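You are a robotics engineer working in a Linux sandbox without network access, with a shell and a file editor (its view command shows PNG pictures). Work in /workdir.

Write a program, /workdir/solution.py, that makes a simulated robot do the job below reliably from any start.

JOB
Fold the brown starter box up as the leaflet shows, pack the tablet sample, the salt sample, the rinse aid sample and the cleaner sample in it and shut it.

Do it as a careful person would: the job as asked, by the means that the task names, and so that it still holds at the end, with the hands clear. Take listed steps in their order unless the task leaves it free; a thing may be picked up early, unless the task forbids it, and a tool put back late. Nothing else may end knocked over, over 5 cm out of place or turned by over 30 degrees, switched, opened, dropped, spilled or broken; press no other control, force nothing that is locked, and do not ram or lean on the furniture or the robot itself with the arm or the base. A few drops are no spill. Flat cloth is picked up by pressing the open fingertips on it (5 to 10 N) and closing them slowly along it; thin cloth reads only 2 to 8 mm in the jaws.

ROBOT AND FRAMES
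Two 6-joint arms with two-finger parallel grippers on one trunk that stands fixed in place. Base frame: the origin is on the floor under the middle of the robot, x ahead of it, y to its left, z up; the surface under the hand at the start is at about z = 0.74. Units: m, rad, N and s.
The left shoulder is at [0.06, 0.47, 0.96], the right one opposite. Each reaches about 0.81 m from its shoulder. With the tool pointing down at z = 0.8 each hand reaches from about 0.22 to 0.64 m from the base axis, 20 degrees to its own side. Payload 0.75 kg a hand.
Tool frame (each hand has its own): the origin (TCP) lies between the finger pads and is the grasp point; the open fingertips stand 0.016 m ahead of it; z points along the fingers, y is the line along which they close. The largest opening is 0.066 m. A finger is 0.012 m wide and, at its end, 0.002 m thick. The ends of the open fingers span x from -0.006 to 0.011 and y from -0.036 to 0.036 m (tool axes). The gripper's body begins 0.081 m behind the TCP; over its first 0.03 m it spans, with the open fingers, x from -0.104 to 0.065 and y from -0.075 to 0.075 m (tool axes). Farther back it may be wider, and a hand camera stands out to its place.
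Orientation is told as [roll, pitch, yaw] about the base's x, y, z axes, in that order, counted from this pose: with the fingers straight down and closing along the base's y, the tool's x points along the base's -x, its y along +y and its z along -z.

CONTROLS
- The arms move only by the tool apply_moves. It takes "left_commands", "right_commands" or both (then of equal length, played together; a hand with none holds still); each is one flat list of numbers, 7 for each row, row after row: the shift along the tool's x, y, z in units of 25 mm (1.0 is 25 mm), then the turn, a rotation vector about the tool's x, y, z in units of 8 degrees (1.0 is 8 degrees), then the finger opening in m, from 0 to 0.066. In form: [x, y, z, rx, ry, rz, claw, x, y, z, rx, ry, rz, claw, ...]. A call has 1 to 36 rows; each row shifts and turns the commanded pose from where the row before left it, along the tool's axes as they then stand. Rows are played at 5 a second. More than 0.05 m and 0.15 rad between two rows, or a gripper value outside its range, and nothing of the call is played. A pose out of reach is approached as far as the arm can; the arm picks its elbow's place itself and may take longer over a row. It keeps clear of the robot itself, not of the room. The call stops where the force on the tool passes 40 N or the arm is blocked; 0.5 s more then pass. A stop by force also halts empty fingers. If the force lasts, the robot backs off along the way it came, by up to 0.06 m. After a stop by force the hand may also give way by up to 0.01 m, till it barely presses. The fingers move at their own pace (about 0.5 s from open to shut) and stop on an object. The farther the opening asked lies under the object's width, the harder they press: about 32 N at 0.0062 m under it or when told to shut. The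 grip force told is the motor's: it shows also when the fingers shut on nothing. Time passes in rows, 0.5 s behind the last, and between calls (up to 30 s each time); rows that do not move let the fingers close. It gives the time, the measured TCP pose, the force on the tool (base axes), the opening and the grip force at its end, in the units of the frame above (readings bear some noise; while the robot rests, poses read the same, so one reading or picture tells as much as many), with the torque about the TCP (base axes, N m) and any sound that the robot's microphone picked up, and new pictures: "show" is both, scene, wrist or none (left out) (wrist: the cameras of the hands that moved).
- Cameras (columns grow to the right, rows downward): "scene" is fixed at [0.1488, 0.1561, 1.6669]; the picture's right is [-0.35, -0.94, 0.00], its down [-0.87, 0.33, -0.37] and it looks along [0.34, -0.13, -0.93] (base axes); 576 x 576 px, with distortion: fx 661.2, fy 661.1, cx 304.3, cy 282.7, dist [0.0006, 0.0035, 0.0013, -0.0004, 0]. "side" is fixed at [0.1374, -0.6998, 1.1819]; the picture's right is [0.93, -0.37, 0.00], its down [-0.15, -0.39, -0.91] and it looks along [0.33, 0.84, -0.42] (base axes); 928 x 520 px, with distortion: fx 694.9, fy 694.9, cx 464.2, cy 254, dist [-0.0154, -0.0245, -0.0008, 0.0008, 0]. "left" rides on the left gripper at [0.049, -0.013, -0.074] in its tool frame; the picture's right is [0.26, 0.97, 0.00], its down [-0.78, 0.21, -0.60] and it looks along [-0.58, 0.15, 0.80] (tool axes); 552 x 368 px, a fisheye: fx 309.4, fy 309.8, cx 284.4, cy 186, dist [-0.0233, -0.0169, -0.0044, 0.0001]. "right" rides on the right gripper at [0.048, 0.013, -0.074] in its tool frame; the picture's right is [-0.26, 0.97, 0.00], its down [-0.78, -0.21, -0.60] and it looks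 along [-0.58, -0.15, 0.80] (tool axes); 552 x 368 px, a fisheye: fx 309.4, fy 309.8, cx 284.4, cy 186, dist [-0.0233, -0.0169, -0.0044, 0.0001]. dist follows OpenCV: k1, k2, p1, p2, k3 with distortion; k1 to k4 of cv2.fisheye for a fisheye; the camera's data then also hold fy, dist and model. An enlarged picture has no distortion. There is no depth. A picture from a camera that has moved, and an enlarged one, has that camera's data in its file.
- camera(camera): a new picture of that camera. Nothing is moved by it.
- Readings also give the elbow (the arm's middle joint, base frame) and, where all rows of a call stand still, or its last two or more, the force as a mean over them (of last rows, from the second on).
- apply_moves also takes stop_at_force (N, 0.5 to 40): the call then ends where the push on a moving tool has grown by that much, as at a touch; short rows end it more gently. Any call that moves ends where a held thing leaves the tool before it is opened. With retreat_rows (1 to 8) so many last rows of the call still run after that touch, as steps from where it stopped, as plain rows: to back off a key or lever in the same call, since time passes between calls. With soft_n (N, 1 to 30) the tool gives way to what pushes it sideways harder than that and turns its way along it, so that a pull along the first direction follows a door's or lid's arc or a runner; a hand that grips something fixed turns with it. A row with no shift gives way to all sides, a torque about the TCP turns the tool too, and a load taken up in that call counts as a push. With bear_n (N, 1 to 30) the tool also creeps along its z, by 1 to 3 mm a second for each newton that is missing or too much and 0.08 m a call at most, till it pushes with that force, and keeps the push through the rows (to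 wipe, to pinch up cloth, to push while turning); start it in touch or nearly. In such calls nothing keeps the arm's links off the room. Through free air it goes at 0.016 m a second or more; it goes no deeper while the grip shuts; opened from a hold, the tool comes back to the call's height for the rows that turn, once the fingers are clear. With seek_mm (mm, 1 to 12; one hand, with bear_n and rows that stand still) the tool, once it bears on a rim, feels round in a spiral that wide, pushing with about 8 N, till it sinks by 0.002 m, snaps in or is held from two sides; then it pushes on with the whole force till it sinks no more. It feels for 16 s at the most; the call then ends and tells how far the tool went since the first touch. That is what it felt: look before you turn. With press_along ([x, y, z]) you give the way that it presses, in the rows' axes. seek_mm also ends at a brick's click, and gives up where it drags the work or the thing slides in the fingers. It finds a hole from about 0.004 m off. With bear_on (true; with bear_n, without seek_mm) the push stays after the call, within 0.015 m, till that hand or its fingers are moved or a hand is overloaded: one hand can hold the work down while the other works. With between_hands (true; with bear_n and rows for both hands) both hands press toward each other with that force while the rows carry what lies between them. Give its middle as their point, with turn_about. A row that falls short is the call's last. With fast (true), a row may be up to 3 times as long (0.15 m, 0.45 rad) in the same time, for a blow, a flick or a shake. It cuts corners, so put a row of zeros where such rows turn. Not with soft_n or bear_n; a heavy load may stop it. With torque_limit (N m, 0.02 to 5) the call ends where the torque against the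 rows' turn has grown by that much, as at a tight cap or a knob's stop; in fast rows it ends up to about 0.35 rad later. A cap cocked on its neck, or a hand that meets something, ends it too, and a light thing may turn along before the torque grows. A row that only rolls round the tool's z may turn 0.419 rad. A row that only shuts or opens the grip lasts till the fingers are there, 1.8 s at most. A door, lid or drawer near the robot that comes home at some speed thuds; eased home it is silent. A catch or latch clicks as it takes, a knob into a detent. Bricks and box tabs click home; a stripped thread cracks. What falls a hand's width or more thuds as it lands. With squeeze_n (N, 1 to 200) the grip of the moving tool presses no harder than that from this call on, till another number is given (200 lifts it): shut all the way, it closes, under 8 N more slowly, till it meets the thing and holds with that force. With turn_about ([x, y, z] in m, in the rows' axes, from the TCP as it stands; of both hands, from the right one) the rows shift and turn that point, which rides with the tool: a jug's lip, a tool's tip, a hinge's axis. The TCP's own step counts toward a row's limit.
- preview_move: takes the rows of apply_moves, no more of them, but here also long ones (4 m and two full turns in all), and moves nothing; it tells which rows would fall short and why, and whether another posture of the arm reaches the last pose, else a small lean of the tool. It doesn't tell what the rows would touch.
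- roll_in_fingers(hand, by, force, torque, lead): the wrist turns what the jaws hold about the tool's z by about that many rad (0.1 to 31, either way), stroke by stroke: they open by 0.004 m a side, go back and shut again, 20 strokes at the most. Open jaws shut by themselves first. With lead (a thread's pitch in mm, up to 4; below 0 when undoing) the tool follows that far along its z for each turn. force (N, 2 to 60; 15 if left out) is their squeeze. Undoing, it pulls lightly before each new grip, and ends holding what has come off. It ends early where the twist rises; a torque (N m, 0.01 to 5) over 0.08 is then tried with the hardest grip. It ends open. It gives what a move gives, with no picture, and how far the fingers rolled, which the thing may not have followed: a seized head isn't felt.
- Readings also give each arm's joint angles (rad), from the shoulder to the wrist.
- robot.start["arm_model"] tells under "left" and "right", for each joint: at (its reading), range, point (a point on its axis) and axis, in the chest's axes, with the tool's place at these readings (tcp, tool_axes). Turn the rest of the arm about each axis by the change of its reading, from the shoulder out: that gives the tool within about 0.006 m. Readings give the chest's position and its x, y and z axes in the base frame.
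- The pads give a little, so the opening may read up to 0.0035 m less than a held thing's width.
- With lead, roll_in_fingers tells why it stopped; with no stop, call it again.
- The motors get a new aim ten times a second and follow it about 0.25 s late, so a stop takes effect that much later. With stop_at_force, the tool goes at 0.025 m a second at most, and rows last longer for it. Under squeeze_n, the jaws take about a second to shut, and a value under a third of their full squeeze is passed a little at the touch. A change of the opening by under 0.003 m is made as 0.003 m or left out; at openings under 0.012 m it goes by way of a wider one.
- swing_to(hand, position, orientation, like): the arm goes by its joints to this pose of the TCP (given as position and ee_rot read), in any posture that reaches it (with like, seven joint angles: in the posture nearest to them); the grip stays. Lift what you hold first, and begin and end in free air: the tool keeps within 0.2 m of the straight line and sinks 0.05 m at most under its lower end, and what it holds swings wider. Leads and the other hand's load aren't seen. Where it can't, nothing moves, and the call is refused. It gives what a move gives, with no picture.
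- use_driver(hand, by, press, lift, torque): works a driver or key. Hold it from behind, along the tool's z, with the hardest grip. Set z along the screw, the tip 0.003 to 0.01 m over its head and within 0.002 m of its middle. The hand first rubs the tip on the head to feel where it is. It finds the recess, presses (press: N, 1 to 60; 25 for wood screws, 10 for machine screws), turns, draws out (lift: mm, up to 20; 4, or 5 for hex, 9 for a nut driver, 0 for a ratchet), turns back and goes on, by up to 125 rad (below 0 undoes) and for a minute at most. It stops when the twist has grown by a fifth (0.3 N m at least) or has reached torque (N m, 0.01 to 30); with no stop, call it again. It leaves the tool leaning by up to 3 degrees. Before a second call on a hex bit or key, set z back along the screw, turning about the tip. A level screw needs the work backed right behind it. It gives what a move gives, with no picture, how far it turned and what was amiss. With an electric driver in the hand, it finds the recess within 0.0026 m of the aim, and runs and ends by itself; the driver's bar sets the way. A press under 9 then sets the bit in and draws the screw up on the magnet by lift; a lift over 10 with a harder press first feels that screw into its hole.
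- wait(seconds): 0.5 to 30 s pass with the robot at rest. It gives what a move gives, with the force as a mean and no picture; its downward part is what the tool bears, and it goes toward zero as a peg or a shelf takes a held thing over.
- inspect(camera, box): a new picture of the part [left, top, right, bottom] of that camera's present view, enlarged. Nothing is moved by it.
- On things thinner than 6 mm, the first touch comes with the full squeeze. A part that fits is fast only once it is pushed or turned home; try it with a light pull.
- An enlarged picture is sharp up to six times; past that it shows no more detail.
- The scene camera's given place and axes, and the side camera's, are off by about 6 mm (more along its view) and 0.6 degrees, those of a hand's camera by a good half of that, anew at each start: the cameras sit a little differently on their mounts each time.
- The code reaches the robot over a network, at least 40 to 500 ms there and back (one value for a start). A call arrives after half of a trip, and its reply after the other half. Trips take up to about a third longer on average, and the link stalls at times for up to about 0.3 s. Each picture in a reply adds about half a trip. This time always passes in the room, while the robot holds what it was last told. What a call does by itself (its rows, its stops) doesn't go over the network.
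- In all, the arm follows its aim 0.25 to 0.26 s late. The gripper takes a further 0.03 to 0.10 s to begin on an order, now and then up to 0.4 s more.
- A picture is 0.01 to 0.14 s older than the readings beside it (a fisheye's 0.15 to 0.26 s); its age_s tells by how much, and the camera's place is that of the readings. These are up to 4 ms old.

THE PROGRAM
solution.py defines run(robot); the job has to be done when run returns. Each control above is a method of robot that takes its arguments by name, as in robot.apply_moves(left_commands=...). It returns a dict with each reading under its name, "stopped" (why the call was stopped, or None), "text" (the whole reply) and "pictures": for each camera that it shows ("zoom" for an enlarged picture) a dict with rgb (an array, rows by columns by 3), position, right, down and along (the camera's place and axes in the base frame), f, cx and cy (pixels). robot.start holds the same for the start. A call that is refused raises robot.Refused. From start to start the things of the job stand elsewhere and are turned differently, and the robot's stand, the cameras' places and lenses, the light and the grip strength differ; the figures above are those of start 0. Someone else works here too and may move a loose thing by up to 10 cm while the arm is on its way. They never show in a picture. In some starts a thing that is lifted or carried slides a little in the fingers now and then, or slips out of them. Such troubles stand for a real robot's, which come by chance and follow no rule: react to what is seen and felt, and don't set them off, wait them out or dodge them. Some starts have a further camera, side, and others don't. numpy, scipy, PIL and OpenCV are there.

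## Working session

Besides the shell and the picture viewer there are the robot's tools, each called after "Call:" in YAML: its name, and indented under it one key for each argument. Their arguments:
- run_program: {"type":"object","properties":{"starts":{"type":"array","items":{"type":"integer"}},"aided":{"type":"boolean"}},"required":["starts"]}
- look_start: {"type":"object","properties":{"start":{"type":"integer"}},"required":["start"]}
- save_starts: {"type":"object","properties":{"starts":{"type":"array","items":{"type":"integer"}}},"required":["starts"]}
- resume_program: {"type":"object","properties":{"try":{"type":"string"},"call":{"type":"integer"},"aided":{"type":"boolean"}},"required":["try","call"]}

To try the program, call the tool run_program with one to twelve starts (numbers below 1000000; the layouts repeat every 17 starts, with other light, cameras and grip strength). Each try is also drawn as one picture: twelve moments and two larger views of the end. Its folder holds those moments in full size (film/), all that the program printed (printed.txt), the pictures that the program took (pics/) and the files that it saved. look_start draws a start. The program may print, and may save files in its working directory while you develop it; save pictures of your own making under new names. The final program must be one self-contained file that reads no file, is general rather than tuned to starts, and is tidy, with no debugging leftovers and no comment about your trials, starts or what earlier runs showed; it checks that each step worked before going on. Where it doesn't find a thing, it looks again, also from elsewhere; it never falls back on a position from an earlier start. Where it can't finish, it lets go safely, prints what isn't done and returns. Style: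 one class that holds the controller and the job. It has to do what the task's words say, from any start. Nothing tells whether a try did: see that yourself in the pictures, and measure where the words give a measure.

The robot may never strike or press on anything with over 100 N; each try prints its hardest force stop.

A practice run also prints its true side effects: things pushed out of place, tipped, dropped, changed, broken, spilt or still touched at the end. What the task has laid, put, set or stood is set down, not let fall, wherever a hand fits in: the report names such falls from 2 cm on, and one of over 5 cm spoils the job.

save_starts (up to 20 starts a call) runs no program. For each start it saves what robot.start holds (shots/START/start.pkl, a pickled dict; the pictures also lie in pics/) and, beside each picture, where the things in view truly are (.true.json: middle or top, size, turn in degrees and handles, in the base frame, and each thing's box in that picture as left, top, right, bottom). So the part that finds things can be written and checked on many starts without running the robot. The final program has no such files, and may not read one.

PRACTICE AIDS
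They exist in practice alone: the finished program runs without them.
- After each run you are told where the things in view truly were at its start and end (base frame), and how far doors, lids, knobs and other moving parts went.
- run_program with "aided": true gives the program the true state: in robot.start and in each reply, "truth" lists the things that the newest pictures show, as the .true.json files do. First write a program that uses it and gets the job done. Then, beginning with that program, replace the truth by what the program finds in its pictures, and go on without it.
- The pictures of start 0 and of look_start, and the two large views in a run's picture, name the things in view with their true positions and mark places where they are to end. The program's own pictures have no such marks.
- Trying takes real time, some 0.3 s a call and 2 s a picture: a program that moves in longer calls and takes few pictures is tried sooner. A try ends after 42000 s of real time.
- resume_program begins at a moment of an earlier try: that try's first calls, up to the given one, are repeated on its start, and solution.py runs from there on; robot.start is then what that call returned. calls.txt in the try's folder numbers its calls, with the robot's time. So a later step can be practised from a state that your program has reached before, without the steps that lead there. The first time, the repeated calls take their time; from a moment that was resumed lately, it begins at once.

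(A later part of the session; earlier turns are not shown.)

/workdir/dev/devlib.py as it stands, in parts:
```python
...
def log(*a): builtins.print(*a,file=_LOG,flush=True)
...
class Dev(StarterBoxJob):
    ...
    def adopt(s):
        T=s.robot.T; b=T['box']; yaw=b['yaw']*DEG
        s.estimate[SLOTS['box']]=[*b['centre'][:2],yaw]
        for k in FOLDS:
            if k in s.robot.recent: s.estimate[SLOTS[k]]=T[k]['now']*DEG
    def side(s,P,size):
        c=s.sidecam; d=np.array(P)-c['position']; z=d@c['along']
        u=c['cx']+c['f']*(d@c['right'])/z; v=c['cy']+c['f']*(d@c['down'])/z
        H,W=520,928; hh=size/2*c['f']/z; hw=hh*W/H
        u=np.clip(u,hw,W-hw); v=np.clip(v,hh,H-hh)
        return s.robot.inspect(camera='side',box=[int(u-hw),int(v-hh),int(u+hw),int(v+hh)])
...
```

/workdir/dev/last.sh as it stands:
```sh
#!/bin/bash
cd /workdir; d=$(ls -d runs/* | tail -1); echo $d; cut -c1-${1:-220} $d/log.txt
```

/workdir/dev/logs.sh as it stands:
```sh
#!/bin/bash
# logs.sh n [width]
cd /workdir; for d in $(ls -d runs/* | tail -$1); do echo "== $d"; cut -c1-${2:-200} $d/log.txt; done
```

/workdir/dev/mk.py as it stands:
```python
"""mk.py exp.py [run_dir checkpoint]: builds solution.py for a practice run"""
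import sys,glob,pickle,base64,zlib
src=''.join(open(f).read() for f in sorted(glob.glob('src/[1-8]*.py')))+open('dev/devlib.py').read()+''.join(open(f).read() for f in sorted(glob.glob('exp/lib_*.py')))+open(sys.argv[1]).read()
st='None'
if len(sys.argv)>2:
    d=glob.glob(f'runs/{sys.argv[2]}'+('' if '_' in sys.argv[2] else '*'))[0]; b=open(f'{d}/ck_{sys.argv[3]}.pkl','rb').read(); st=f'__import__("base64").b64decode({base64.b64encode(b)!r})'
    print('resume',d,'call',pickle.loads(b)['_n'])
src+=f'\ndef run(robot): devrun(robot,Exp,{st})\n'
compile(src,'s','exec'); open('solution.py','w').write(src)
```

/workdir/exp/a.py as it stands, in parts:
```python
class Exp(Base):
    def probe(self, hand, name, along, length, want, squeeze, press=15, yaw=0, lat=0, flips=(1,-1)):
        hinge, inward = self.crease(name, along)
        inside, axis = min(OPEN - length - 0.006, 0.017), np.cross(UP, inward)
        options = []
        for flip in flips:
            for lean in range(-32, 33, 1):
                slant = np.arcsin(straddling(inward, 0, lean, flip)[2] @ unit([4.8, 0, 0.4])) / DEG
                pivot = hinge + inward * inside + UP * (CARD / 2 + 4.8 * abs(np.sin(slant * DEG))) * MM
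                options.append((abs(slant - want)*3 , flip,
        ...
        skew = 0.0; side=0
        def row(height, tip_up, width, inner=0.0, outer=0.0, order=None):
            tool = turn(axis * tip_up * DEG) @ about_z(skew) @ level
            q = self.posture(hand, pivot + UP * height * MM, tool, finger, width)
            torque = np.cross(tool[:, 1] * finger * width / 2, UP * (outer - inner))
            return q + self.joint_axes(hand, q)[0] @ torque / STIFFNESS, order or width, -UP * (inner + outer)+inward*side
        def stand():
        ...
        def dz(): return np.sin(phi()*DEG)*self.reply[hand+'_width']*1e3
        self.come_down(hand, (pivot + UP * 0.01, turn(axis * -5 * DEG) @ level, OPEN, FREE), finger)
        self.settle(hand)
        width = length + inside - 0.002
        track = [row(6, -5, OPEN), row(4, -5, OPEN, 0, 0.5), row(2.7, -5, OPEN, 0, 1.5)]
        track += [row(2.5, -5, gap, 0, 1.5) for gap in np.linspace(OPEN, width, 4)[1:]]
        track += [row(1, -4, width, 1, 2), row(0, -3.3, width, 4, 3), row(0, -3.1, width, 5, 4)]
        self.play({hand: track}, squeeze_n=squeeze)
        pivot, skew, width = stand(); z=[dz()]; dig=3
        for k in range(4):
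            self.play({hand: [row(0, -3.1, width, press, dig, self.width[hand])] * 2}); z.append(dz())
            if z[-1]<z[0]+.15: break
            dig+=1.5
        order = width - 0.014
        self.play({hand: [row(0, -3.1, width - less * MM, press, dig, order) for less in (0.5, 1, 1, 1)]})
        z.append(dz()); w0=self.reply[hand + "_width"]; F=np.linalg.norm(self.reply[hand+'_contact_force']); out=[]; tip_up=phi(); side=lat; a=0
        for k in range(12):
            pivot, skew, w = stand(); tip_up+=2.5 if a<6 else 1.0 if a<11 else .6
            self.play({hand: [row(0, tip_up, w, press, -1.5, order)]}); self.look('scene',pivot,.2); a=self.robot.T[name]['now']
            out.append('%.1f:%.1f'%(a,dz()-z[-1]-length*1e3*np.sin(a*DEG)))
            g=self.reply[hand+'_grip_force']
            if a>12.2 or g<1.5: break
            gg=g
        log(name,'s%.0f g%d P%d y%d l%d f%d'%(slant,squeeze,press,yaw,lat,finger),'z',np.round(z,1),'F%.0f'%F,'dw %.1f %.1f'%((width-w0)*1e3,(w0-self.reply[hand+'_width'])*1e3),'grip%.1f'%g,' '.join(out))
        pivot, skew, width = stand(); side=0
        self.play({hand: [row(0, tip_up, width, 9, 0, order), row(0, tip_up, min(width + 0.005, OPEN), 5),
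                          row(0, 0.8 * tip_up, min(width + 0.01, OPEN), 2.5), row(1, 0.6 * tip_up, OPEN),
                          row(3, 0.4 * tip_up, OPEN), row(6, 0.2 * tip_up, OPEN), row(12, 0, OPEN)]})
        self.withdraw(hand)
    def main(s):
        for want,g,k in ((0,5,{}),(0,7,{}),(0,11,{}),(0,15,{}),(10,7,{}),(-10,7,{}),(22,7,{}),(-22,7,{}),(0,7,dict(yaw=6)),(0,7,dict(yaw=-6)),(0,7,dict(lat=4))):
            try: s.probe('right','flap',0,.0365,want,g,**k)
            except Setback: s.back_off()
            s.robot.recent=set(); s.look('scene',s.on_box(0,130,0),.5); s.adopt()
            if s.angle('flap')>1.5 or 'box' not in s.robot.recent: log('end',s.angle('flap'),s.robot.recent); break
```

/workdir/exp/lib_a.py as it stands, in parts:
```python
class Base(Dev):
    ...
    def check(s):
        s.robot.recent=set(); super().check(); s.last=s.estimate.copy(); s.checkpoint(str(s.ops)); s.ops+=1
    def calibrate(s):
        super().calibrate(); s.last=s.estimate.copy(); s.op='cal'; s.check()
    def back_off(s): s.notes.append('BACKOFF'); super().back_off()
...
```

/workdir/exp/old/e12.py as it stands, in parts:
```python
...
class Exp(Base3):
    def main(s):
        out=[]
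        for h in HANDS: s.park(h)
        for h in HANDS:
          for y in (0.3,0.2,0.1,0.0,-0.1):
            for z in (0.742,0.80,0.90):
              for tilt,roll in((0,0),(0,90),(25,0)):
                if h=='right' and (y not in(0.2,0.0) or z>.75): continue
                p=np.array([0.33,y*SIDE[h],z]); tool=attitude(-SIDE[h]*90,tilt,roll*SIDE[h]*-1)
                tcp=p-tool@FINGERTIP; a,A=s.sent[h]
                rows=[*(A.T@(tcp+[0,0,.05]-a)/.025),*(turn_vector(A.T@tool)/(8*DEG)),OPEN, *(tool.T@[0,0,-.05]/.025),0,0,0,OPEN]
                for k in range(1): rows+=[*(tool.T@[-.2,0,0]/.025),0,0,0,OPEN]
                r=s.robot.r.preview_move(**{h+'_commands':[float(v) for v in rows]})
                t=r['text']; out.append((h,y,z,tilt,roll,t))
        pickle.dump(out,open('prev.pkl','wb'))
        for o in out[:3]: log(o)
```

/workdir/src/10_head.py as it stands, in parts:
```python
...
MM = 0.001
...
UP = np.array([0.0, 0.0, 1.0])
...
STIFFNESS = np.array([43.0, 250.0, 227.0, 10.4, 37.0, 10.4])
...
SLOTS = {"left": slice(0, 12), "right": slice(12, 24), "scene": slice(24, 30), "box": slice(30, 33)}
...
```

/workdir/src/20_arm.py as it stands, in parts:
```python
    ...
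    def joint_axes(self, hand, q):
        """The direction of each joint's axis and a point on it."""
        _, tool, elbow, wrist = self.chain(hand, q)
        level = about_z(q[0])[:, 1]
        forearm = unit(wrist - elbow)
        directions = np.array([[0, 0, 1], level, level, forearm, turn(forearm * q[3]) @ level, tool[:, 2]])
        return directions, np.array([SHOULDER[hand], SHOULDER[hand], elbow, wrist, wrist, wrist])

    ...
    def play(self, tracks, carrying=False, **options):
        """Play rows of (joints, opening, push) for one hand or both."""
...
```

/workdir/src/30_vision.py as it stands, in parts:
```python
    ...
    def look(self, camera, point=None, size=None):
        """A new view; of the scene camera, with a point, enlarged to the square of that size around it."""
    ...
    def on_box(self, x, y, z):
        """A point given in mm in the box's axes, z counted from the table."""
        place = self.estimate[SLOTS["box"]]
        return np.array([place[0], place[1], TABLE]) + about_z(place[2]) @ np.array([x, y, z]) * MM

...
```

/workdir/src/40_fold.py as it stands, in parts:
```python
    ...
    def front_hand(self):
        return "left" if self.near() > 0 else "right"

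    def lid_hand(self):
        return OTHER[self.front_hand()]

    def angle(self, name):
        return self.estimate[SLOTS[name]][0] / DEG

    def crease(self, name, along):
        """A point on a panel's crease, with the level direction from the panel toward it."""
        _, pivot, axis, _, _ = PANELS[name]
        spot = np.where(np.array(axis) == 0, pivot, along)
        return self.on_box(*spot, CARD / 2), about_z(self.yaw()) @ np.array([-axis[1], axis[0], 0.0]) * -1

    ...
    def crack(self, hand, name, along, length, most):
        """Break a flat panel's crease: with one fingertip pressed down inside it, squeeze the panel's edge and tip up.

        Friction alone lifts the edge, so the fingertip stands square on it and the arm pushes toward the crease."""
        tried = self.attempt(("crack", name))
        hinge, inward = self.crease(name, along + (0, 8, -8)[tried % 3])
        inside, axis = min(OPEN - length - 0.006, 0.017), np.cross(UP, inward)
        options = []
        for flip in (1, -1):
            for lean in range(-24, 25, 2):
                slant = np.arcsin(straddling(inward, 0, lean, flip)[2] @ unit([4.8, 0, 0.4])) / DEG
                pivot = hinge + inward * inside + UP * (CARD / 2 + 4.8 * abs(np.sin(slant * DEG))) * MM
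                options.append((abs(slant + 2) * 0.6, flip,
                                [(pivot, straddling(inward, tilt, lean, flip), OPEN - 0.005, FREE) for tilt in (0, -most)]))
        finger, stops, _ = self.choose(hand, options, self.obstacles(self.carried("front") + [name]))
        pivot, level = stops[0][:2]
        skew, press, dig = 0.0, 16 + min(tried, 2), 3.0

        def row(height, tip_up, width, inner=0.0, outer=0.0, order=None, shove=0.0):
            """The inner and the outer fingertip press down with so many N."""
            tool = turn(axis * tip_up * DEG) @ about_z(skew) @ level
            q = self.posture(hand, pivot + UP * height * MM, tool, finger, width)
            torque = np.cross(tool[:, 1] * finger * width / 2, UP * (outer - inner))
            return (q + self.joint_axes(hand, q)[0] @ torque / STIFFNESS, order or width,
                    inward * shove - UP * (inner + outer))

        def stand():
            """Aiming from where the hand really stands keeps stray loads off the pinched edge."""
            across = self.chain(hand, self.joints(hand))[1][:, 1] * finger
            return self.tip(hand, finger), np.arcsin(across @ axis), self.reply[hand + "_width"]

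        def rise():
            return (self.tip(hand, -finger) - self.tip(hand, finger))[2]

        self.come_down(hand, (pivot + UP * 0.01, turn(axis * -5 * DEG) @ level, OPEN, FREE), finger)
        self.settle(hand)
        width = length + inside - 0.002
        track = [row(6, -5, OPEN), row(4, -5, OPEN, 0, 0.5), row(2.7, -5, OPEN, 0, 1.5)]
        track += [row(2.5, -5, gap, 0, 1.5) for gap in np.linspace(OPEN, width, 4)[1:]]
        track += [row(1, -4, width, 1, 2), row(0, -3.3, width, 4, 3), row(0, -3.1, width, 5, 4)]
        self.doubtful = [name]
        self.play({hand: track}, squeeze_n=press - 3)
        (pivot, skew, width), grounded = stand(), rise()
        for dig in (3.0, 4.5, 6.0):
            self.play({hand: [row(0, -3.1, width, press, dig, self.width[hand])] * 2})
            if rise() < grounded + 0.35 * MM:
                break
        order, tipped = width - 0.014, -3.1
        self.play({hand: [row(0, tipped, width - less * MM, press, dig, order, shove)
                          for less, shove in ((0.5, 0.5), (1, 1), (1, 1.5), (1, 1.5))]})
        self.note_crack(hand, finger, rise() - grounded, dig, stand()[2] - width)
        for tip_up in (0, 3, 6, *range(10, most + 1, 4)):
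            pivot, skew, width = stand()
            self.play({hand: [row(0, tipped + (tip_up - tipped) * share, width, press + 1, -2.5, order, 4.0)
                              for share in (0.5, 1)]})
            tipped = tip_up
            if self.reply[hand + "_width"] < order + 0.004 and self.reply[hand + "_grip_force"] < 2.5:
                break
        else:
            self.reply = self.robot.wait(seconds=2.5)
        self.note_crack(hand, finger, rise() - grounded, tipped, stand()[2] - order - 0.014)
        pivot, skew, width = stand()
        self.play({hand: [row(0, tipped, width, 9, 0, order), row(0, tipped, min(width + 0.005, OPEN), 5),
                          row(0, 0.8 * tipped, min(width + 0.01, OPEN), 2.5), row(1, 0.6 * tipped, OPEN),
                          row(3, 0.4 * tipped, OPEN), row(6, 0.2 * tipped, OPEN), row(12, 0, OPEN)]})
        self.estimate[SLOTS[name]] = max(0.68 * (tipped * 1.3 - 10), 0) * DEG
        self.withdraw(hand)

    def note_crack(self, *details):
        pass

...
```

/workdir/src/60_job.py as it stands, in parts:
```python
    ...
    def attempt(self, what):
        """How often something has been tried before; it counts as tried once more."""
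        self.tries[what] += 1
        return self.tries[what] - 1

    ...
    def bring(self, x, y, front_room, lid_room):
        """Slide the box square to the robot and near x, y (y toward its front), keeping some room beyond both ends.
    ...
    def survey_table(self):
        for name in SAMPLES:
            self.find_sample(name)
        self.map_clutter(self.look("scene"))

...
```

Call:
run_program:
  starts: [0,3,5]
  aided: true

```text
start 0: the program ran to its end; ended at 395 s after 264 calls; force stops 0; side effects: none; picture: runs/077_start0/film.png
truly, at the start (base frame, m): brown starter box middle [0.39, 0.051, 0.741], turned 156.0 degrees; tablet sample middle [0.607, 0.236, 0.749], turned 27.0 degrees; brown starter box inside top [0.389, 0.05, 0.743], turned 156.0 degrees; salt sample middle [0.627, 0.069, 0.749], turned 21.0 degrees; rinse aid sample middle [0.633, -0.105, 0.749], turned -170.0 degrees; cleaner sample middle [0.535, -0.166, 0.749], turned -116.0 degrees; brass hose adapter middle [0.358, 0.312, 0.759], turned -90.0 degrees; blue coil middle [0.446, 0.329, 0.755], turned -83.0 degrees; brown starter box inner wall middle [0.449, 0.184, 0.741], turned to 0.0 degrees (shut 90.0, open 0.0); brown starter box wall top middle [0.438, 0.161, 0.741], turned to -0.0 degrees (shut 90.0, open 0.0); brown starter box right front ear middle [0.325, 0.186, 0.741], turned to -0.0 degrees (shut 90.0, open 0.0); brown starter box front wall middle [0.428, 0.137, 0.741], turned to -0.0 degrees (shut 90.0, open 0.0); brown starter box lid middle [0.316, -0.116, 0.741], turned to -0.0 degrees (shut 90.0, open 0.0); yellow strainer middle [0.348, 0.375, 0.75], turned -90.0 degrees; brown starter box left lid wing middle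 [0.41, -0.161, 0.741], turned to 0.0 degrees (shut 90.0, open 0.0); brown starter box lid flap middle [0.282, -0.194, 0.741], turned to 0.0 degrees (shut 90.0, open 0.0)
truly, at the end (base frame, m): brown starter box middle [0.424, 0.001, 0.742], turned 175.0 degrees; tablet sample middle [0.607, 0.236, 0.749], turned 27.0 degrees; brown starter box inside top [0.424, 0.0, 0.743], turned 175.0 degrees; salt sample middle [0.627, 0.069, 0.749], turned 21.0 degrees; rinse aid sample middle [0.633, -0.105, 0.749], turned -170.0 degrees; cleaner sample middle [0.554, -0.165, 0.749], turned -92.0 degrees; green flow restrictor middle [0.353, 0.43, 0.746], turned -90.0 degrees; yellow strainer middle [0.348, 0.375, 0.75], turned -90.0 degrees; brass hose adapter middle [0.358, 0.312, 0.759], turned -90.0 degrees; bamboo tray middle [0.423, -0.463, 0.751], turned -90.0 degrees; orange coil middle [0.446, 0.411, 0.755], turned -95.0 degrees; blue coil middle [0.446, 0.329, 0.755], turned -83.0 degrees; inlet valve body middle [0.452, 0.54, 0.765], turned -90.0 degrees; brown starter box lid flap middle [0.403, -0.266, 0.742], turned to 0.0 degrees (shut 90.0, open 0.0); black yoke middle [0.533, 0.37, 0.75], turned -86.0 degrees; brown starter box right lid wing middle [0.306, -0.176, 0.742], turned to 0.0 degrees (shut 90.0, open 0.0)
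truly, parts that move: brown starter box inner wall turns from 90 (shut) to 0 (open) degrees: 0 at the start, 0 to 0 on the way, -0 at the end; brown starter box wall top turns from 90 (shut) to 0 (open) degrees: -0 at the start, -0 to 0.1 on the way, 0 at the end; brown starter box right front ear turns from 90 (shut) to 0 (open) degrees: -0 at the start, -0 to -0 on the way, 0 at the end; brown starter box front wall turns from 90 (shut) to 0 (open) degrees: -0 at the start, -0 to 0.1 on the way, 0 at the end; brown starter box lid turns from 90 (shut) to 0 (open) degrees: -0 at the start, -0 to -0 on the way, 0 at the end; brown starter box left lid wing turns from 90 (shut) to 0 (open) degrees: 0 at the start, 0 to 0.1 on the way, 0 at the end; brown starter box lid flap turns from 90 (shut) to 0 (open) degrees: 0 at the start, 0 to 0 on the way, 0 at the end; brown starter box back wall turns from 90 (shut) to 0 (open) degrees: -0 at the start, -0 to -0 on the way, -0 at the end
EXC

start 3: the program ran to its end; ended at 371 s after 246 calls; force stops 0; side effects: none; picture: runs/077_start3/film.png
truly, at the start (base frame, m): brown starter box middle [0.395, -0.025, 0.741], turned 179.0 degrees; tablet sample middle [0.606, -0.083, 0.749], turned 175.0 degrees; brown starter box inside top [0.395, -0.026, 0.743], turned 179.0 degrees; salt sample middle [0.604, 0.042, 0.749], turned -166.0 degrees; rinse aid sample middle [0.677, -0.167, 0.749], turned -104.0 degrees; cleaner sample middle [0.595, -0.258, 0.749], turned 136.0 degrees; brown starter box front wall middle [0.396, 0.07, 0.741], turned to -0.0 degrees (shut 90.0, open 0.0); brown starter box wall top middle [0.396, 0.096, 0.741], turned to -0.0 degrees (shut 90.0, open 0.0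); brown starter box right front ear middle [0.282, 0.074, 0.741], turned to -0.0 degrees (shut 90.0, open 0.0); brown starter box lid middle [0.392, -0.208, 0.741], turned to -0.0 degrees (shut 90.0, open 0.0); brown starter box inner wall middle [0.397, 0.121, 0.741], turned to 0.0 degrees (shut 90.0, open 0.0); brown starter box right side middle [0.28, -0.023, 0.741], turned to 0.0 degrees (shut 90.0, open 0.0); brown starter box lid flap middle [0.391, -0.292, 0.741], turned to 0.0 degrees (shut 90.0, open 0.0); brown starter box right lid wing middle [0.288, -0.209, 0.741], turned to 0.0 degrees (shut 90.0, open 0.0); brown starter box back wall middle [0.393, -0.119, 0.741], turned to -0.0 degrees (shut 90.0, open 0.0); brass hose adapter middle [0.358, 0.212, 0.759], turned -90.0 degrees
truly, at the end (base frame, m): brown starter box middle [0.414, -0.03, 0.742], turned 174.0 degrees; tablet sample middle [0.606, -0.083, 0.749], turned 175.0 degrees; brown starter box inside top [0.414, -0.032, 0.743], turned 174.0 degrees; salt sample middle [0.607, 0.042, 0.749], turned -166.0 degrees; rinse aid sample middle [0.677, -0.167, 0.749], turned -104.0 degrees; cleaner sample middle [0.595, -0.258, 0.749], turned 136.0 degrees; green flow restrictor middle [0.353, 0.33, 0.746], turned -90.0 degrees; inlet valve body middle [0.452, 0.44, 0.765], turned -90.0 degrees; yellow strainer middle [0.348, 0.275, 0.75], turned -90.0 degrees; brown starter box lid flap middle [0.385, -0.297, 0.742], turned to 0.0 degrees (shut 90.0, open 0.0); orange coil middle [0.446, 0.311, 0.755], turned -95.0 degrees; bamboo tray middle [0.423, -0.563, 0.751], turned -90.0 degrees; brass hose adapter middle [0.358, 0.212, 0.759], turned -90.0 degrees; plunger block middle [0.433, 0.61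, 0.748], turned -90.0 degrees; brown starter box right lid wing middle [0.291, -0.204, 0.742], turned to 0.0 degrees (shut 90.0, open 0.0); brown starter box lid middle [0.394, -0.213, 0.742], turned to 0.0 degrees (shut 90.0, open 0.0)
truly, parts that move: brown starter box front wall turns from 90 (shut) to 0 (open) degrees: -0 at the start, -0 to 0.1 on the way, 0 at the end; brown starter box wall top turns from 90 (shut) to 0 (open) degrees: -0 at the start, -0 to 0.1 on the way, 0.1 at the end; brown starter box right front ear turns from 90 (shut) to 0 (open) degrees: -0 at the start, -0 to -0 on the way, 0 at the end; brown starter box lid turns from 90 (shut) to 0 (open) degrees: -0 at the start, -0 to -0 on the way, 0 at the end; brown starter box inner wall turns from 90 (shut) to 0 (open) degrees: 0 at the start, 0 to 0 on the way, -0 at the end; brown starter box right side turns from 90 (shut) to 0 (open) degrees: 0 at the start, 0 to 6.5 on the way, 0.9 at the end; brown starter box lid flap turns from 90 (shut) to 0 (open) degrees: 0 at the start, 0 to 0 on the way, 0 at the end; brown starter box right lid wing turns from 90 (shut) to 0 (open) degrees: 0 at the start, 0 to 0 on the way, 0 at the end
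EXC

start 5: the program ran to its end; ended at 412 s after 260 calls; force stops 0; side effects: none; picture: runs/077_start5/film.png
truly, at the start (base frame, m): brown starter box middle [0.378, -0.123, 0.741], turned -1.0 degrees; tablet sample middle [0.614, 0.151, 0.749], turned -50.0 degrees; brown starter box inside top [0.378, -0.122, 0.743], turned -1.0 degrees; salt sample middle [0.561, 0.038, 0.749], turned -157.0 degrees; rinse aid sample middle [0.602, -0.102, 0.749], turned -140.0 degrees; cleaner sample middle [0.658, -0.312, 0.749], turned -125.0 degrees; brown starter box inner wall middle [0.376, -0.269, 0.741], turned to 0.0 degrees (shut 90.0, open 0.0); brown starter box wall top middle [0.376, -0.244, 0.741], turned to -0.0 degrees (shut 90.0, open 0.0); brown starter box front wall middle [0.377, -0.218, 0.741], turned to -0.0 degrees (shut 90.0, open 0.0); brown starter box right front ear middle [0.491, -0.221, 0.741], turned to -0.0 degrees (shut 90.0, open 0.0); brown starter box left lid wing middle [0.276, 0.064, 0.741], turned to 0.0 degrees (shut 90.0, open 0.0); brown starter box left front ear middle [0.263, -0.219, 0.741], turned to -0.0 degrees (shut 90.0, open 0.0); brown starter box lid middle [0.38, 0.06, 0.741], turned to 0.0 degrees (shut 90.0, open 0.0); brown starter box left back ear middle [0.265, -0.029, 0.741], turned to 0.0 degrees (shut 90.0, open 0.0); brown starter box right side middle [0.492, -0.125, 0.741], turned to 0.0 degrees (shut 90.0, open 0.0); brown starter box lid flap middle [0.38, 0.144, 0.741], turned to 0.0 degrees (shut 90.0, open 0.0)
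truly, at the end (base frame, m): brown starter box middle [0.418, -0.097, 0.742], turned 6.0 degrees; tablet sample middle [0.614, 0.151, 0.749], turned -50.0 degrees; brown starter box inside top [0.418, -0.096, 0.743], turned 6.0 degrees; salt sample middle [0.564, 0.041, 0.749], turned -155.0 degrees; rinse aid sample middle [0.602, -0.102, 0.749], turned -140.0 degrees; cleaner sample middle [0.658, -0.312, 0.749], turned -125.0 degrees; green flow restrictor middle [0.353, 0.33, 0.746], turned -90.0 degrees; inlet valve body middle [0.452, 0.44, 0.765], turned -90.0 degrees; yellow strainer middle [0.348, 0.275, 0.75], turned -90.0 degrees; orange coil middle [0.446, 0.311, 0.755], turned -95.0 degrees; bamboo tray middle [0.423, -0.563, 0.751], turned -90.0 degrees; steel plunger middle [0.433, 0.588, 0.765], turned -90.0 degrees; brass hose adapter middle [0.358, 0.212, 0.759], turned -90.0 degrees; plunger block middle [0.433, 0.61, 0.748], turned -90.0 degrees; brown starter box left front ear middle [0.315, -0.205, 0.742], turned to 0.3 degrees (shut 90.0, open 0.0); brown starter box inner wall middle [0.433, -0.242, 0.742], turned to -0.0 degrees (shut 90.0, open 0.0)
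truly, parts that move: brown starter box inner wall turns from 90 (shut) to 0 (open) degrees: 0 at the start, 0 to 0 on the way, -0 at the end; brown starter box wall top turns from 90 (shut) to 0 (open) degrees: -0 at the start, -0 to 0.2 on the way, 0.2 at the end; brown starter box front wall turns from 90 (shut) to 0 (open) degrees: -0 at the start, -0 to 0.1 on the way, 0 at the end; brown starter box right front ear turns from 90 (shut) to 0 (open) degrees: -0 at the start, -0 to 0.1 on the way, 0 at the end; brown starter box left lid wing turns from 90 (shut) to 0 (open) degrees: 0 at the start, 0 to 0 on the way, 0 at the end; brown starter box left front ear turns from 90 (shut) to 0 (open) degrees: -0 at the start, -0 to 0.3 on the way, 0.3 at the end; brown starter box lid turns from 90 (shut) to 0 (open) degrees: 0 at the start, 0 to 0 on the way, -0 at the end; brown starter box left back ear turns from 90 (shut) to 0 (open) degrees: 0 at the start, 0 to 0.1 on the way, 0.1 at the end
EXC
```

```bash
cd /workdir; dev/logs.sh 3 190
```

```text
== runs/077_start0
 0 c58 t77 cal |  =>  @390,51,156 d[6, -1, 0]
 1 c81 t116 drag |  =>  @394,15,173 d[-6, 5, -7]
 2 c99 t145 drag |  =>  @398,7,180 d[-2, -3, 0]
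 3 c124 t180 crack side+ | [r0.2 3 dw-1.0 g12 F22 s-4] [r5.5 6 dw-14.8 g0 F21] =>  @417,3,176 d[19, -4, -4]
 4 c145 t214 drag |  =>  @411,4,178 d[11, -6, -2]
 5 c168 t251 crack side+ | [r0.2 3 dw-0.7 g12 F27 s-3] [r8.2 10 dw-15.5 g0 F19] =>  @431,0,173 d[20, -4, -5]
 6 c190 t286 drag |  =>  @410,4,177 d[10, -6, -3]
 7 c215 t322 crack side+ | [r0.2 6 dw-0.3 g16 F32 s-4] [r5.8 6 dw-13.9 g0 F22] =>  @423,1,175 d[13, -3, -2]
 8 c237 t357 drag |  =>  @409,7,178 d[9, -3, -2]
 9 c264 t394 crack side+ | [r0.2 6 dw-0.4 g16 F33 s-3] [r5.6 6 dw-14.6 g0 F24] =>  @424,1,175 d[15, -6, -3]
UNFINISHED
== runs/077_start3
 0 c61 t80 cal |  =>   
 1 c87 t120 crack side+ | [r0.4 3 dw-6.5 g13 F20 s-1] [r5.4 6 dw-14.3 g0 F25] =>  @406,-26,176 d[11, -1, -3]
 2 c111 t154 crack side+ | [r0.5 3 dw-6.9 g12 F23 s1] [r7.8 10 dw-14.3 g0 F26] =>  @421,-25,171 d[15, 1, -5]
 3 c128 t185 drag |  =>  @414,-27,174 d[14, 1, -6]
 4 c143 t210 drag |  =>  @412,-27,176 d[12, 1, -4]
 5 c168 t246 crack side+ | [r0.2 3 dw-4.4 g13 F26 s-1] [r8.3 10 dw-14.1 g0 F26] =>  @422,-31,172 d[10, -4, -4]
 6 c188 t280 drag |  =>  @417,-30,173 d[17, -2, -7]
 7 c205 t308 drag |  =>  @414,-29,176 d[14, -1, -4]
 8 c223 t337 drag |  =>  @407,-29,177 d[7, -1, -3]
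 9 c246 t371 crack side+ | [r0.2 3 dw-6.9 g12 F23 s-1] [r5.3 6 dw-14.3 g0 F25] =>  @414,-30,174 d[7, -1, -3]
UNFINISHED
== runs/077_start5
 0 c61 t88 cal |  =>   
 1 c86 t129 drag |  =>  @397,-108,0 d[-3, -4, 0]
 2 c110 t167 crack side- | [r0.2 3 dw-3.1 g12 F23 s-3] [r6.3 6 dw-14.6 g0 F18] =>  @404,-108,2 d[7, 0, 2]
 3 c132 t202 crack side- | [r0.4 3 dw-7.3 g12 F20 s-3] [r8.7 10 dw-15.7 g0 F25] =>  @413,-104,5 d[9, 4, 3]
 4 c151 t236 drag |  =>  @411,-103,4 d[11, 1, 4]
 5 c176 t275 crack side- | [r0.1 3 dw-4.8 g16 F32 s-3] [r11.8 14 dw-13.2 g0 F25] =>  @418,-101,7 d[7, 2, 3]
 6 c200 t314 drag |  =>  @417,-98,5 d[17, 6, 5]
 7 c219 t345 drag |  =>  @414,-99,4 d[14, 5, 4]
 8 c236 t374 drag |  =>  @411,-99,4 d[11, 5, 4]
 9 c260 t412 crack side- | [r0.2 3 dw-1.1 g13 F31 s-3] [r8.8 10 dw-14.7 g0 F17] =>  @418,-97,6 d[7, 2, 2]
UNFINISHED
```

```bash
cd /workdir; python3 - <<'EOF'
s=open('exp/a.py').read()
s=s.replace("yaw=0, lat=0, flips=(1,-1)):","yaw=0, lat=0, flips=(1,-1), dig0=3):").replace("z=[dz()]; dig=3","z=[dz()]; dig=dig0").replace("for k in range(4):\n            self.play({hand: [row(0, -3.1, width, press, dig","for k in range(1):\n            self.play({hand: [row(0, -3.1, width, press, dig").replace("            dig+=1.5\n","")
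s=s.replace("z.append(dz()); w0=","self.look('scene',pivot,.2); b1=np.r_[self.robot.T['box']['centre'][:2],self.robot.T['box']['yaw']/1e3]*1e3; self.side(pivot,.12); z.append(dz()); w0=")
s=s.replace("log(name,'s%.0f","b=self.estimate[SLOTS['box']]*[1e3,1e3,57.3]; b2=np.r_[self.robot.T['box']['centre'][:2],self.robot.T['box']['yaw']/1e3]*1e3\n        log('d%d'%dig,(b1-b).round(),(b2-b1).round(),'s%.0f")
a=s.index("    def main")
s=s[:a]+'''    def main(s):
        for want,g,k in ((0,11,{}),(0,11,dict(dig0=7)),(0,8,{}),(0,8,dict(dig0=7)),(0,13,dict(lat=4)),(0,11,dict(press=20)),(-8,11,{})):
            while s.bring(.4,.01,.22,.3) and s.attempt('d')<6: s.robot.recent=set(); s.look('scene',s.on_box(0,0,0),.4); s.adopt()
            try: s.probe('left','side+',-35,.045,want,g,**k)
            except Setback: s.back_off()
            s.robot.recent=set(); s.look('scene',s.on_box(0,0,0),.4); s.adopt()
            if s.angle('side+')>1.5 or 'box' not in s.robot.recent: log('end',s.angle('side+'),s.robot.recent); break
'''
open('exp/a.py','w').write(s)
EOF
python3 dev/mk.py exp/a.py 077_start3 0
```

```text
resume runs/077_start3 call 61
```

Call:
resume_program:
  try: "077_start3"
  call: 61
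  aided: true

```text
start 3: the program ran to its end; ended at 328 s after 236 calls; force stops 0; side effects: none; picture: runs/078_start3/film.png
truly, at the start (base frame, m): brown starter box middle [0.395, -0.025, 0.741], turned 179.0 degrees; tablet sample middle [0.606, -0.083, 0.749], turned 175.0 degrees; brown starter box inside top [0.395, -0.026, 0.743], turned 179.0 degrees; salt sample middle [0.604, 0.042, 0.749], turned -166.0 degrees; rinse aid sample middle [0.677, -0.167, 0.749], turned -104.0 degrees; cleaner sample middle [0.595, -0.258, 0.749], turned 136.0 degrees; brown starter box front wall middle [0.396, 0.07, 0.741], turned to -0.0 degrees (shut 90.0, open 0.0); brown starter box wall top middle [0.396, 0.096, 0.741], turned to -0.0 degrees (shut 90.0, open 0.0); brown starter box right front ear middle [0.282, 0.074, 0.741], turned to -0.0 degrees (shut 90.0, open 0.0); brown starter box lid middle [0.392, -0.208, 0.741], turned to -0.0 degrees (shut 90.0, open 0.0); brown starter box inner wall middle [0.397, 0.121, 0.741], turned to 0.0 degrees (shut 90.0, open 0.0); brown starter box right side middle [0.28, -0.023, 0.741], turned to 0.0 degrees (shut 90.0, open 0.0); brown starter box lid flap middle [0.391, -0.292, 0.741], turned to 0.0 degrees (shut 90.0, open 0.0); brown starter box right lid wing middle [0.288, -0.209, 0.741], turned to 0.0 degrees (shut 90.0, open 0.0); brown starter box back wall middle [0.393, -0.119, 0.741], turned to -0.0 degrees (shut 90.0, open 0.0); brass hose adapter middle [0.358, 0.212, 0.759], turned -90.0 degrees
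truly, at the end (base frame, m): brown starter box middle [0.408, 0.006, 0.742], turned 180.0 degrees; tablet sample middle [0.606, -0.083, 0.749], turned 175.0 degrees; brown starter box inside top [0.408, 0.005, 0.743], turned 180.0 degrees; salt sample middle [0.604, 0.042, 0.749], turned -166.0 degrees; rinse aid sample middle [0.677, -0.167, 0.749], turned -104.0 degrees; cleaner sample middle [0.595, -0.258, 0.749], turned 136.0 degrees; green flow restrictor middle [0.353, 0.33, 0.746], turned -90.0 degrees; inlet valve body middle [0.452, 0.44, 0.765], turned -90.0 degrees; yellow strainer middle [0.348, 0.275, 0.75], turned -90.0 degrees; orange coil middle [0.446, 0.311, 0.755], turned -95.0 degrees; bamboo tray middle [0.423, -0.563, 0.751], turned -90.0 degrees; steel plunger middle [0.433, 0.588, 0.765], turned -90.0 degrees; brown starter box lid flap middle [0.408, -0.262, 0.742], turned to 0.0 degrees (shut 90.0, open 0.0); brass hose adapter middle [0.358, 0.212, 0.759], turned -90.0 degrees; plunger block middle [0.433, 0.61, 0.748], turned -90.0 degrees; blue coil middle [0.446, 0.229, 0.755], turned -83.0 degrees
truly, parts that move: brown starter box front wall turns from 90 (shut) to 0 (open) degrees: -0 at the start, -0 to -0 on the way, 0 at the end; brown starter box wall top turns from 90 (shut) to 0 (open) degrees: -0 at the start, -0 to 0.1 on the way, 0.1 at the end; brown starter box right front ear turns from 90 (shut) to 0 (open) degrees: -0 at the start, -0 to -0 on the way, 0 at the end; brown starter box lid turns from 90 (shut) to 0 (open) degrees: -0 at the start, -0 to -0 on the way, 0 at the end; brown starter box inner wall turns from 90 (shut) to 0 (open) degrees: 0 at the start, 0 to 0 on the way, 0 at the end; brown starter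 box right side turns from 90 (shut) to 0 (open) degrees: 0 at the start, 0 to 13.1 on the way, 0 at the end; brown starter box lid flap turns from 90 (shut) to 0 (open) degrees: 0 at the start, 0 to 0 on the way, 0 at the end; brown starter box right lid wing turns from 90 (shut) to 0 (open) degrees: 0 at the start, 0 to 0 on the way, 0 at the end
```

```bash
cd /workdir; dev/last.sh 900; ls runs/078_start3/pics | grep -c . ; cat dev/mont.py
```

```text
runs/078_start3
d3 [-1.  0.  0.] [0. 0. 1.] s0 g11 P15 y0 l0 f1 z [-2.6 -2.1 -1.8] F27 dw 3.7 0.7 grip9.3 4.2:-0.2 6.6:-0.1 7.9:-0.1 9.1:-0.2 9.9:-0.2 11.1:-0.1 11.2:-0.1 12.0:-0.0 12.9:-0.1
d7 [0. 0. 0.] [1. 0. 1.] s0 g11 P15 y0 l0 f1 z [-2.7 -2.1 -2. ] F33 dw 5.5 0.7 grip9.6 4.0:-0.1 6.4:-0.1 7.4:-0.1 8.7:-0.2 9.5:-0.1 10.4:-0.2 11.4:-0.2 12.3:-0.2
d3 [0. 0. 0.] [0. 0. 0.] s0 g8 P15 y0 l0 f1 z [-2.7 -2.2 -2. ] F26 dw 2.3 0.4 grip7.2 4.2:-0.3 6.8:-0.4 8.1:-0.3 9.0:-0.3 9.9:-0.3 11.0:-0.3 11.8:-0.4 12.8:-0.3
d7 [0. 0. 0.] [0. 0. 1.] s0 g8 P15 y0 l0 f1 z [-2.7 -1.9 -1.9] F32 dw 2.1 0.5 grip6.9 4.5:-0.2 7.1:-0.1 8.2:-0.1 9.3:-0.2 10.5:-0.2 11.6:-0.1 12.3:-0.1
d3 [0. 0. 0.] [  8.  -2. 359.] s0 g13 P15 y0 l4 f1 z [-2.6 -1.9 -1.8] F28 dw 3.9 11.3 grip0.0 1.1:0.5 0.7:2.3
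d3 [ 0.  0. -0.] [0. 0. 0.] s0 g11 P20 y0 l0 f1 z [-2.7 -1.9 -1.5] F30 dw 5.7 0.7 grip9.2 4.9:-0.5 7.3:-0.6 8.1:-0.6 9.1:-0.6 9.5:-0.5 10.7:-0.4 11.8:-0.4 12.2:-0.5 12.6:-0.6
d3 [  -3.    2. -360.] [0. 0. 0.] s-8 g11 P15 y0 l0 f1 z [-3.  -2.1 -2. ] F17 dw 5.3 0.7 grip9.9 3.7:-0.3 6.5:-0.2 7.9:-0.2 8.6:-0.3 9.8:-0.2 11.0:-0.2 11.6:-0.1 12.0:-0.2 13.1:-0.2
152
import sys, cv2, numpy as np
def mont(files,out,cols,scale=1.0,label=True):
    ims=[]
    for f in files:
        im=cv2.imread(f)
        if im is None: continue
        im=cv2.resize(im,None,fx=scale,fy=scale,interpolation=cv2.INTER_AREA if scale<1 else cv2.INTER_CUBIC)
        if label: cv2.putText(im,f[-28:],(3,14),0,0.45,(0,255,255),1)
        ims.append(im)
    h=max(i.shape[0] for i in ims); w=max(i.shape[1] for i in ims)
    rows=(len(ims)+cols-1)//cols
    M=np.zeros((rows*h,cols*w,3),np.uint8)
    for k,i in enumerate(ims):
        M[k//cols*h:k//cols*h+i.shape[0],k%cols*w:k%cols*w+i.shape[1]]=i
    cv2.imwrite(out,M)
if __name__=='__main__':
    mont(sys.argv[4:],sys.argv[1],int(sys.argv[2]),float(sys.argv[3]))
```

```bash
cd /workdir; python3 - <<'EOF'
s=open('src/40_fold.py').read()
s=s.replace("so the fingertip stands square on it and the arm pushes toward the crease.","so the fingertip has to stand square on it.")
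s=s.replace(", order=None, shove=0.0):",", order=None):")
s=s.replace('''            return (q + self.joint_axes(hand, q)[0] @ torque / STIFFNESS, order or width,
                    inward * shove - UP * (inner + outer))''','''            return q + self.joint_axes(hand, q)[0] @ torque / STIFFNESS, order or width, -UP * (inner + outer)''')
s=s.replace("skew, press, dig = 0.0, 16 + min(tried, 2), 3.0","skew, press = 0.0, 16 + min(tried, 2)")
a=s.index("        self.play({hand: track}, squeeze_n=press - 3)"); b=s.index("            tipped = tip_up\n")
s=s[:a]+'''        self.play({hand: track}, squeeze_n=10)
        pivot, skew, width = stand()
        order, tipped = width - 0.016, -3.1
        self.play({hand: [row(0, tipped, width, press, 3, self.width[hand])] * 2
                   + [row(0, tipped, width - less * MM, press, 3, order) for less in (0.5, 1, 1, 1)]})
        self.note_crack(hand, finger, rise(), 0, stand()[2] - width)
        for tip_up in (-1, 2, 5, 8, 11, *range(14, most + 1, 4)):
            pivot, skew, width = stand()
            self.play({hand: [row(0, tipped + (tip_up - tipped) * share, width, press + 2, -2.5, order)
                              for share in (0.5, 1)]}, squeeze_n=press - 2 if tip_up > 0 else 10)
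'''+s[b:]
s=s.replace("self.note_crack(hand, finger, rise() - grounded, tipped, stand()[2] - order - 0.014)","self.note_crack(hand, finger, rise(), tipped, stand()[2] - order - 0.016)")
open('src/40_fold.py','w').write(s)
EOF
cat > exp/six.py <<'EOF'
class Exp(Base):
    def main(s):
        if not s.ops: s.calibrate(); s.survey_table()
        near, far = ("+", "-")[::s.near()]; F,B=s.front_hand(),s.lid_hand()
        for i,(x,hand,name,along,L,most) in enumerate(((.395,F,'side'+near,-35,.045,30),(.4,B,'wing'+near,196,.0375,26),(.395,F,'inner',0,.042,38),(.385,B,'flap',0,.0365,26),(.355,F,'side'+far,-35,.045,30),(.355,B,'wing'+far,196,.0375,26))):
            if s.bring(x,.03,.19,.32): s.check()
            for k in range(2):
                try: s.crack(hand,name,along,L,most)
                except Setback: s.back_off()
                s.check()
                if s.angle(name)>5: break
EOF
python3 dev/mk.py exp/six.py
```

```text
(no output)
```

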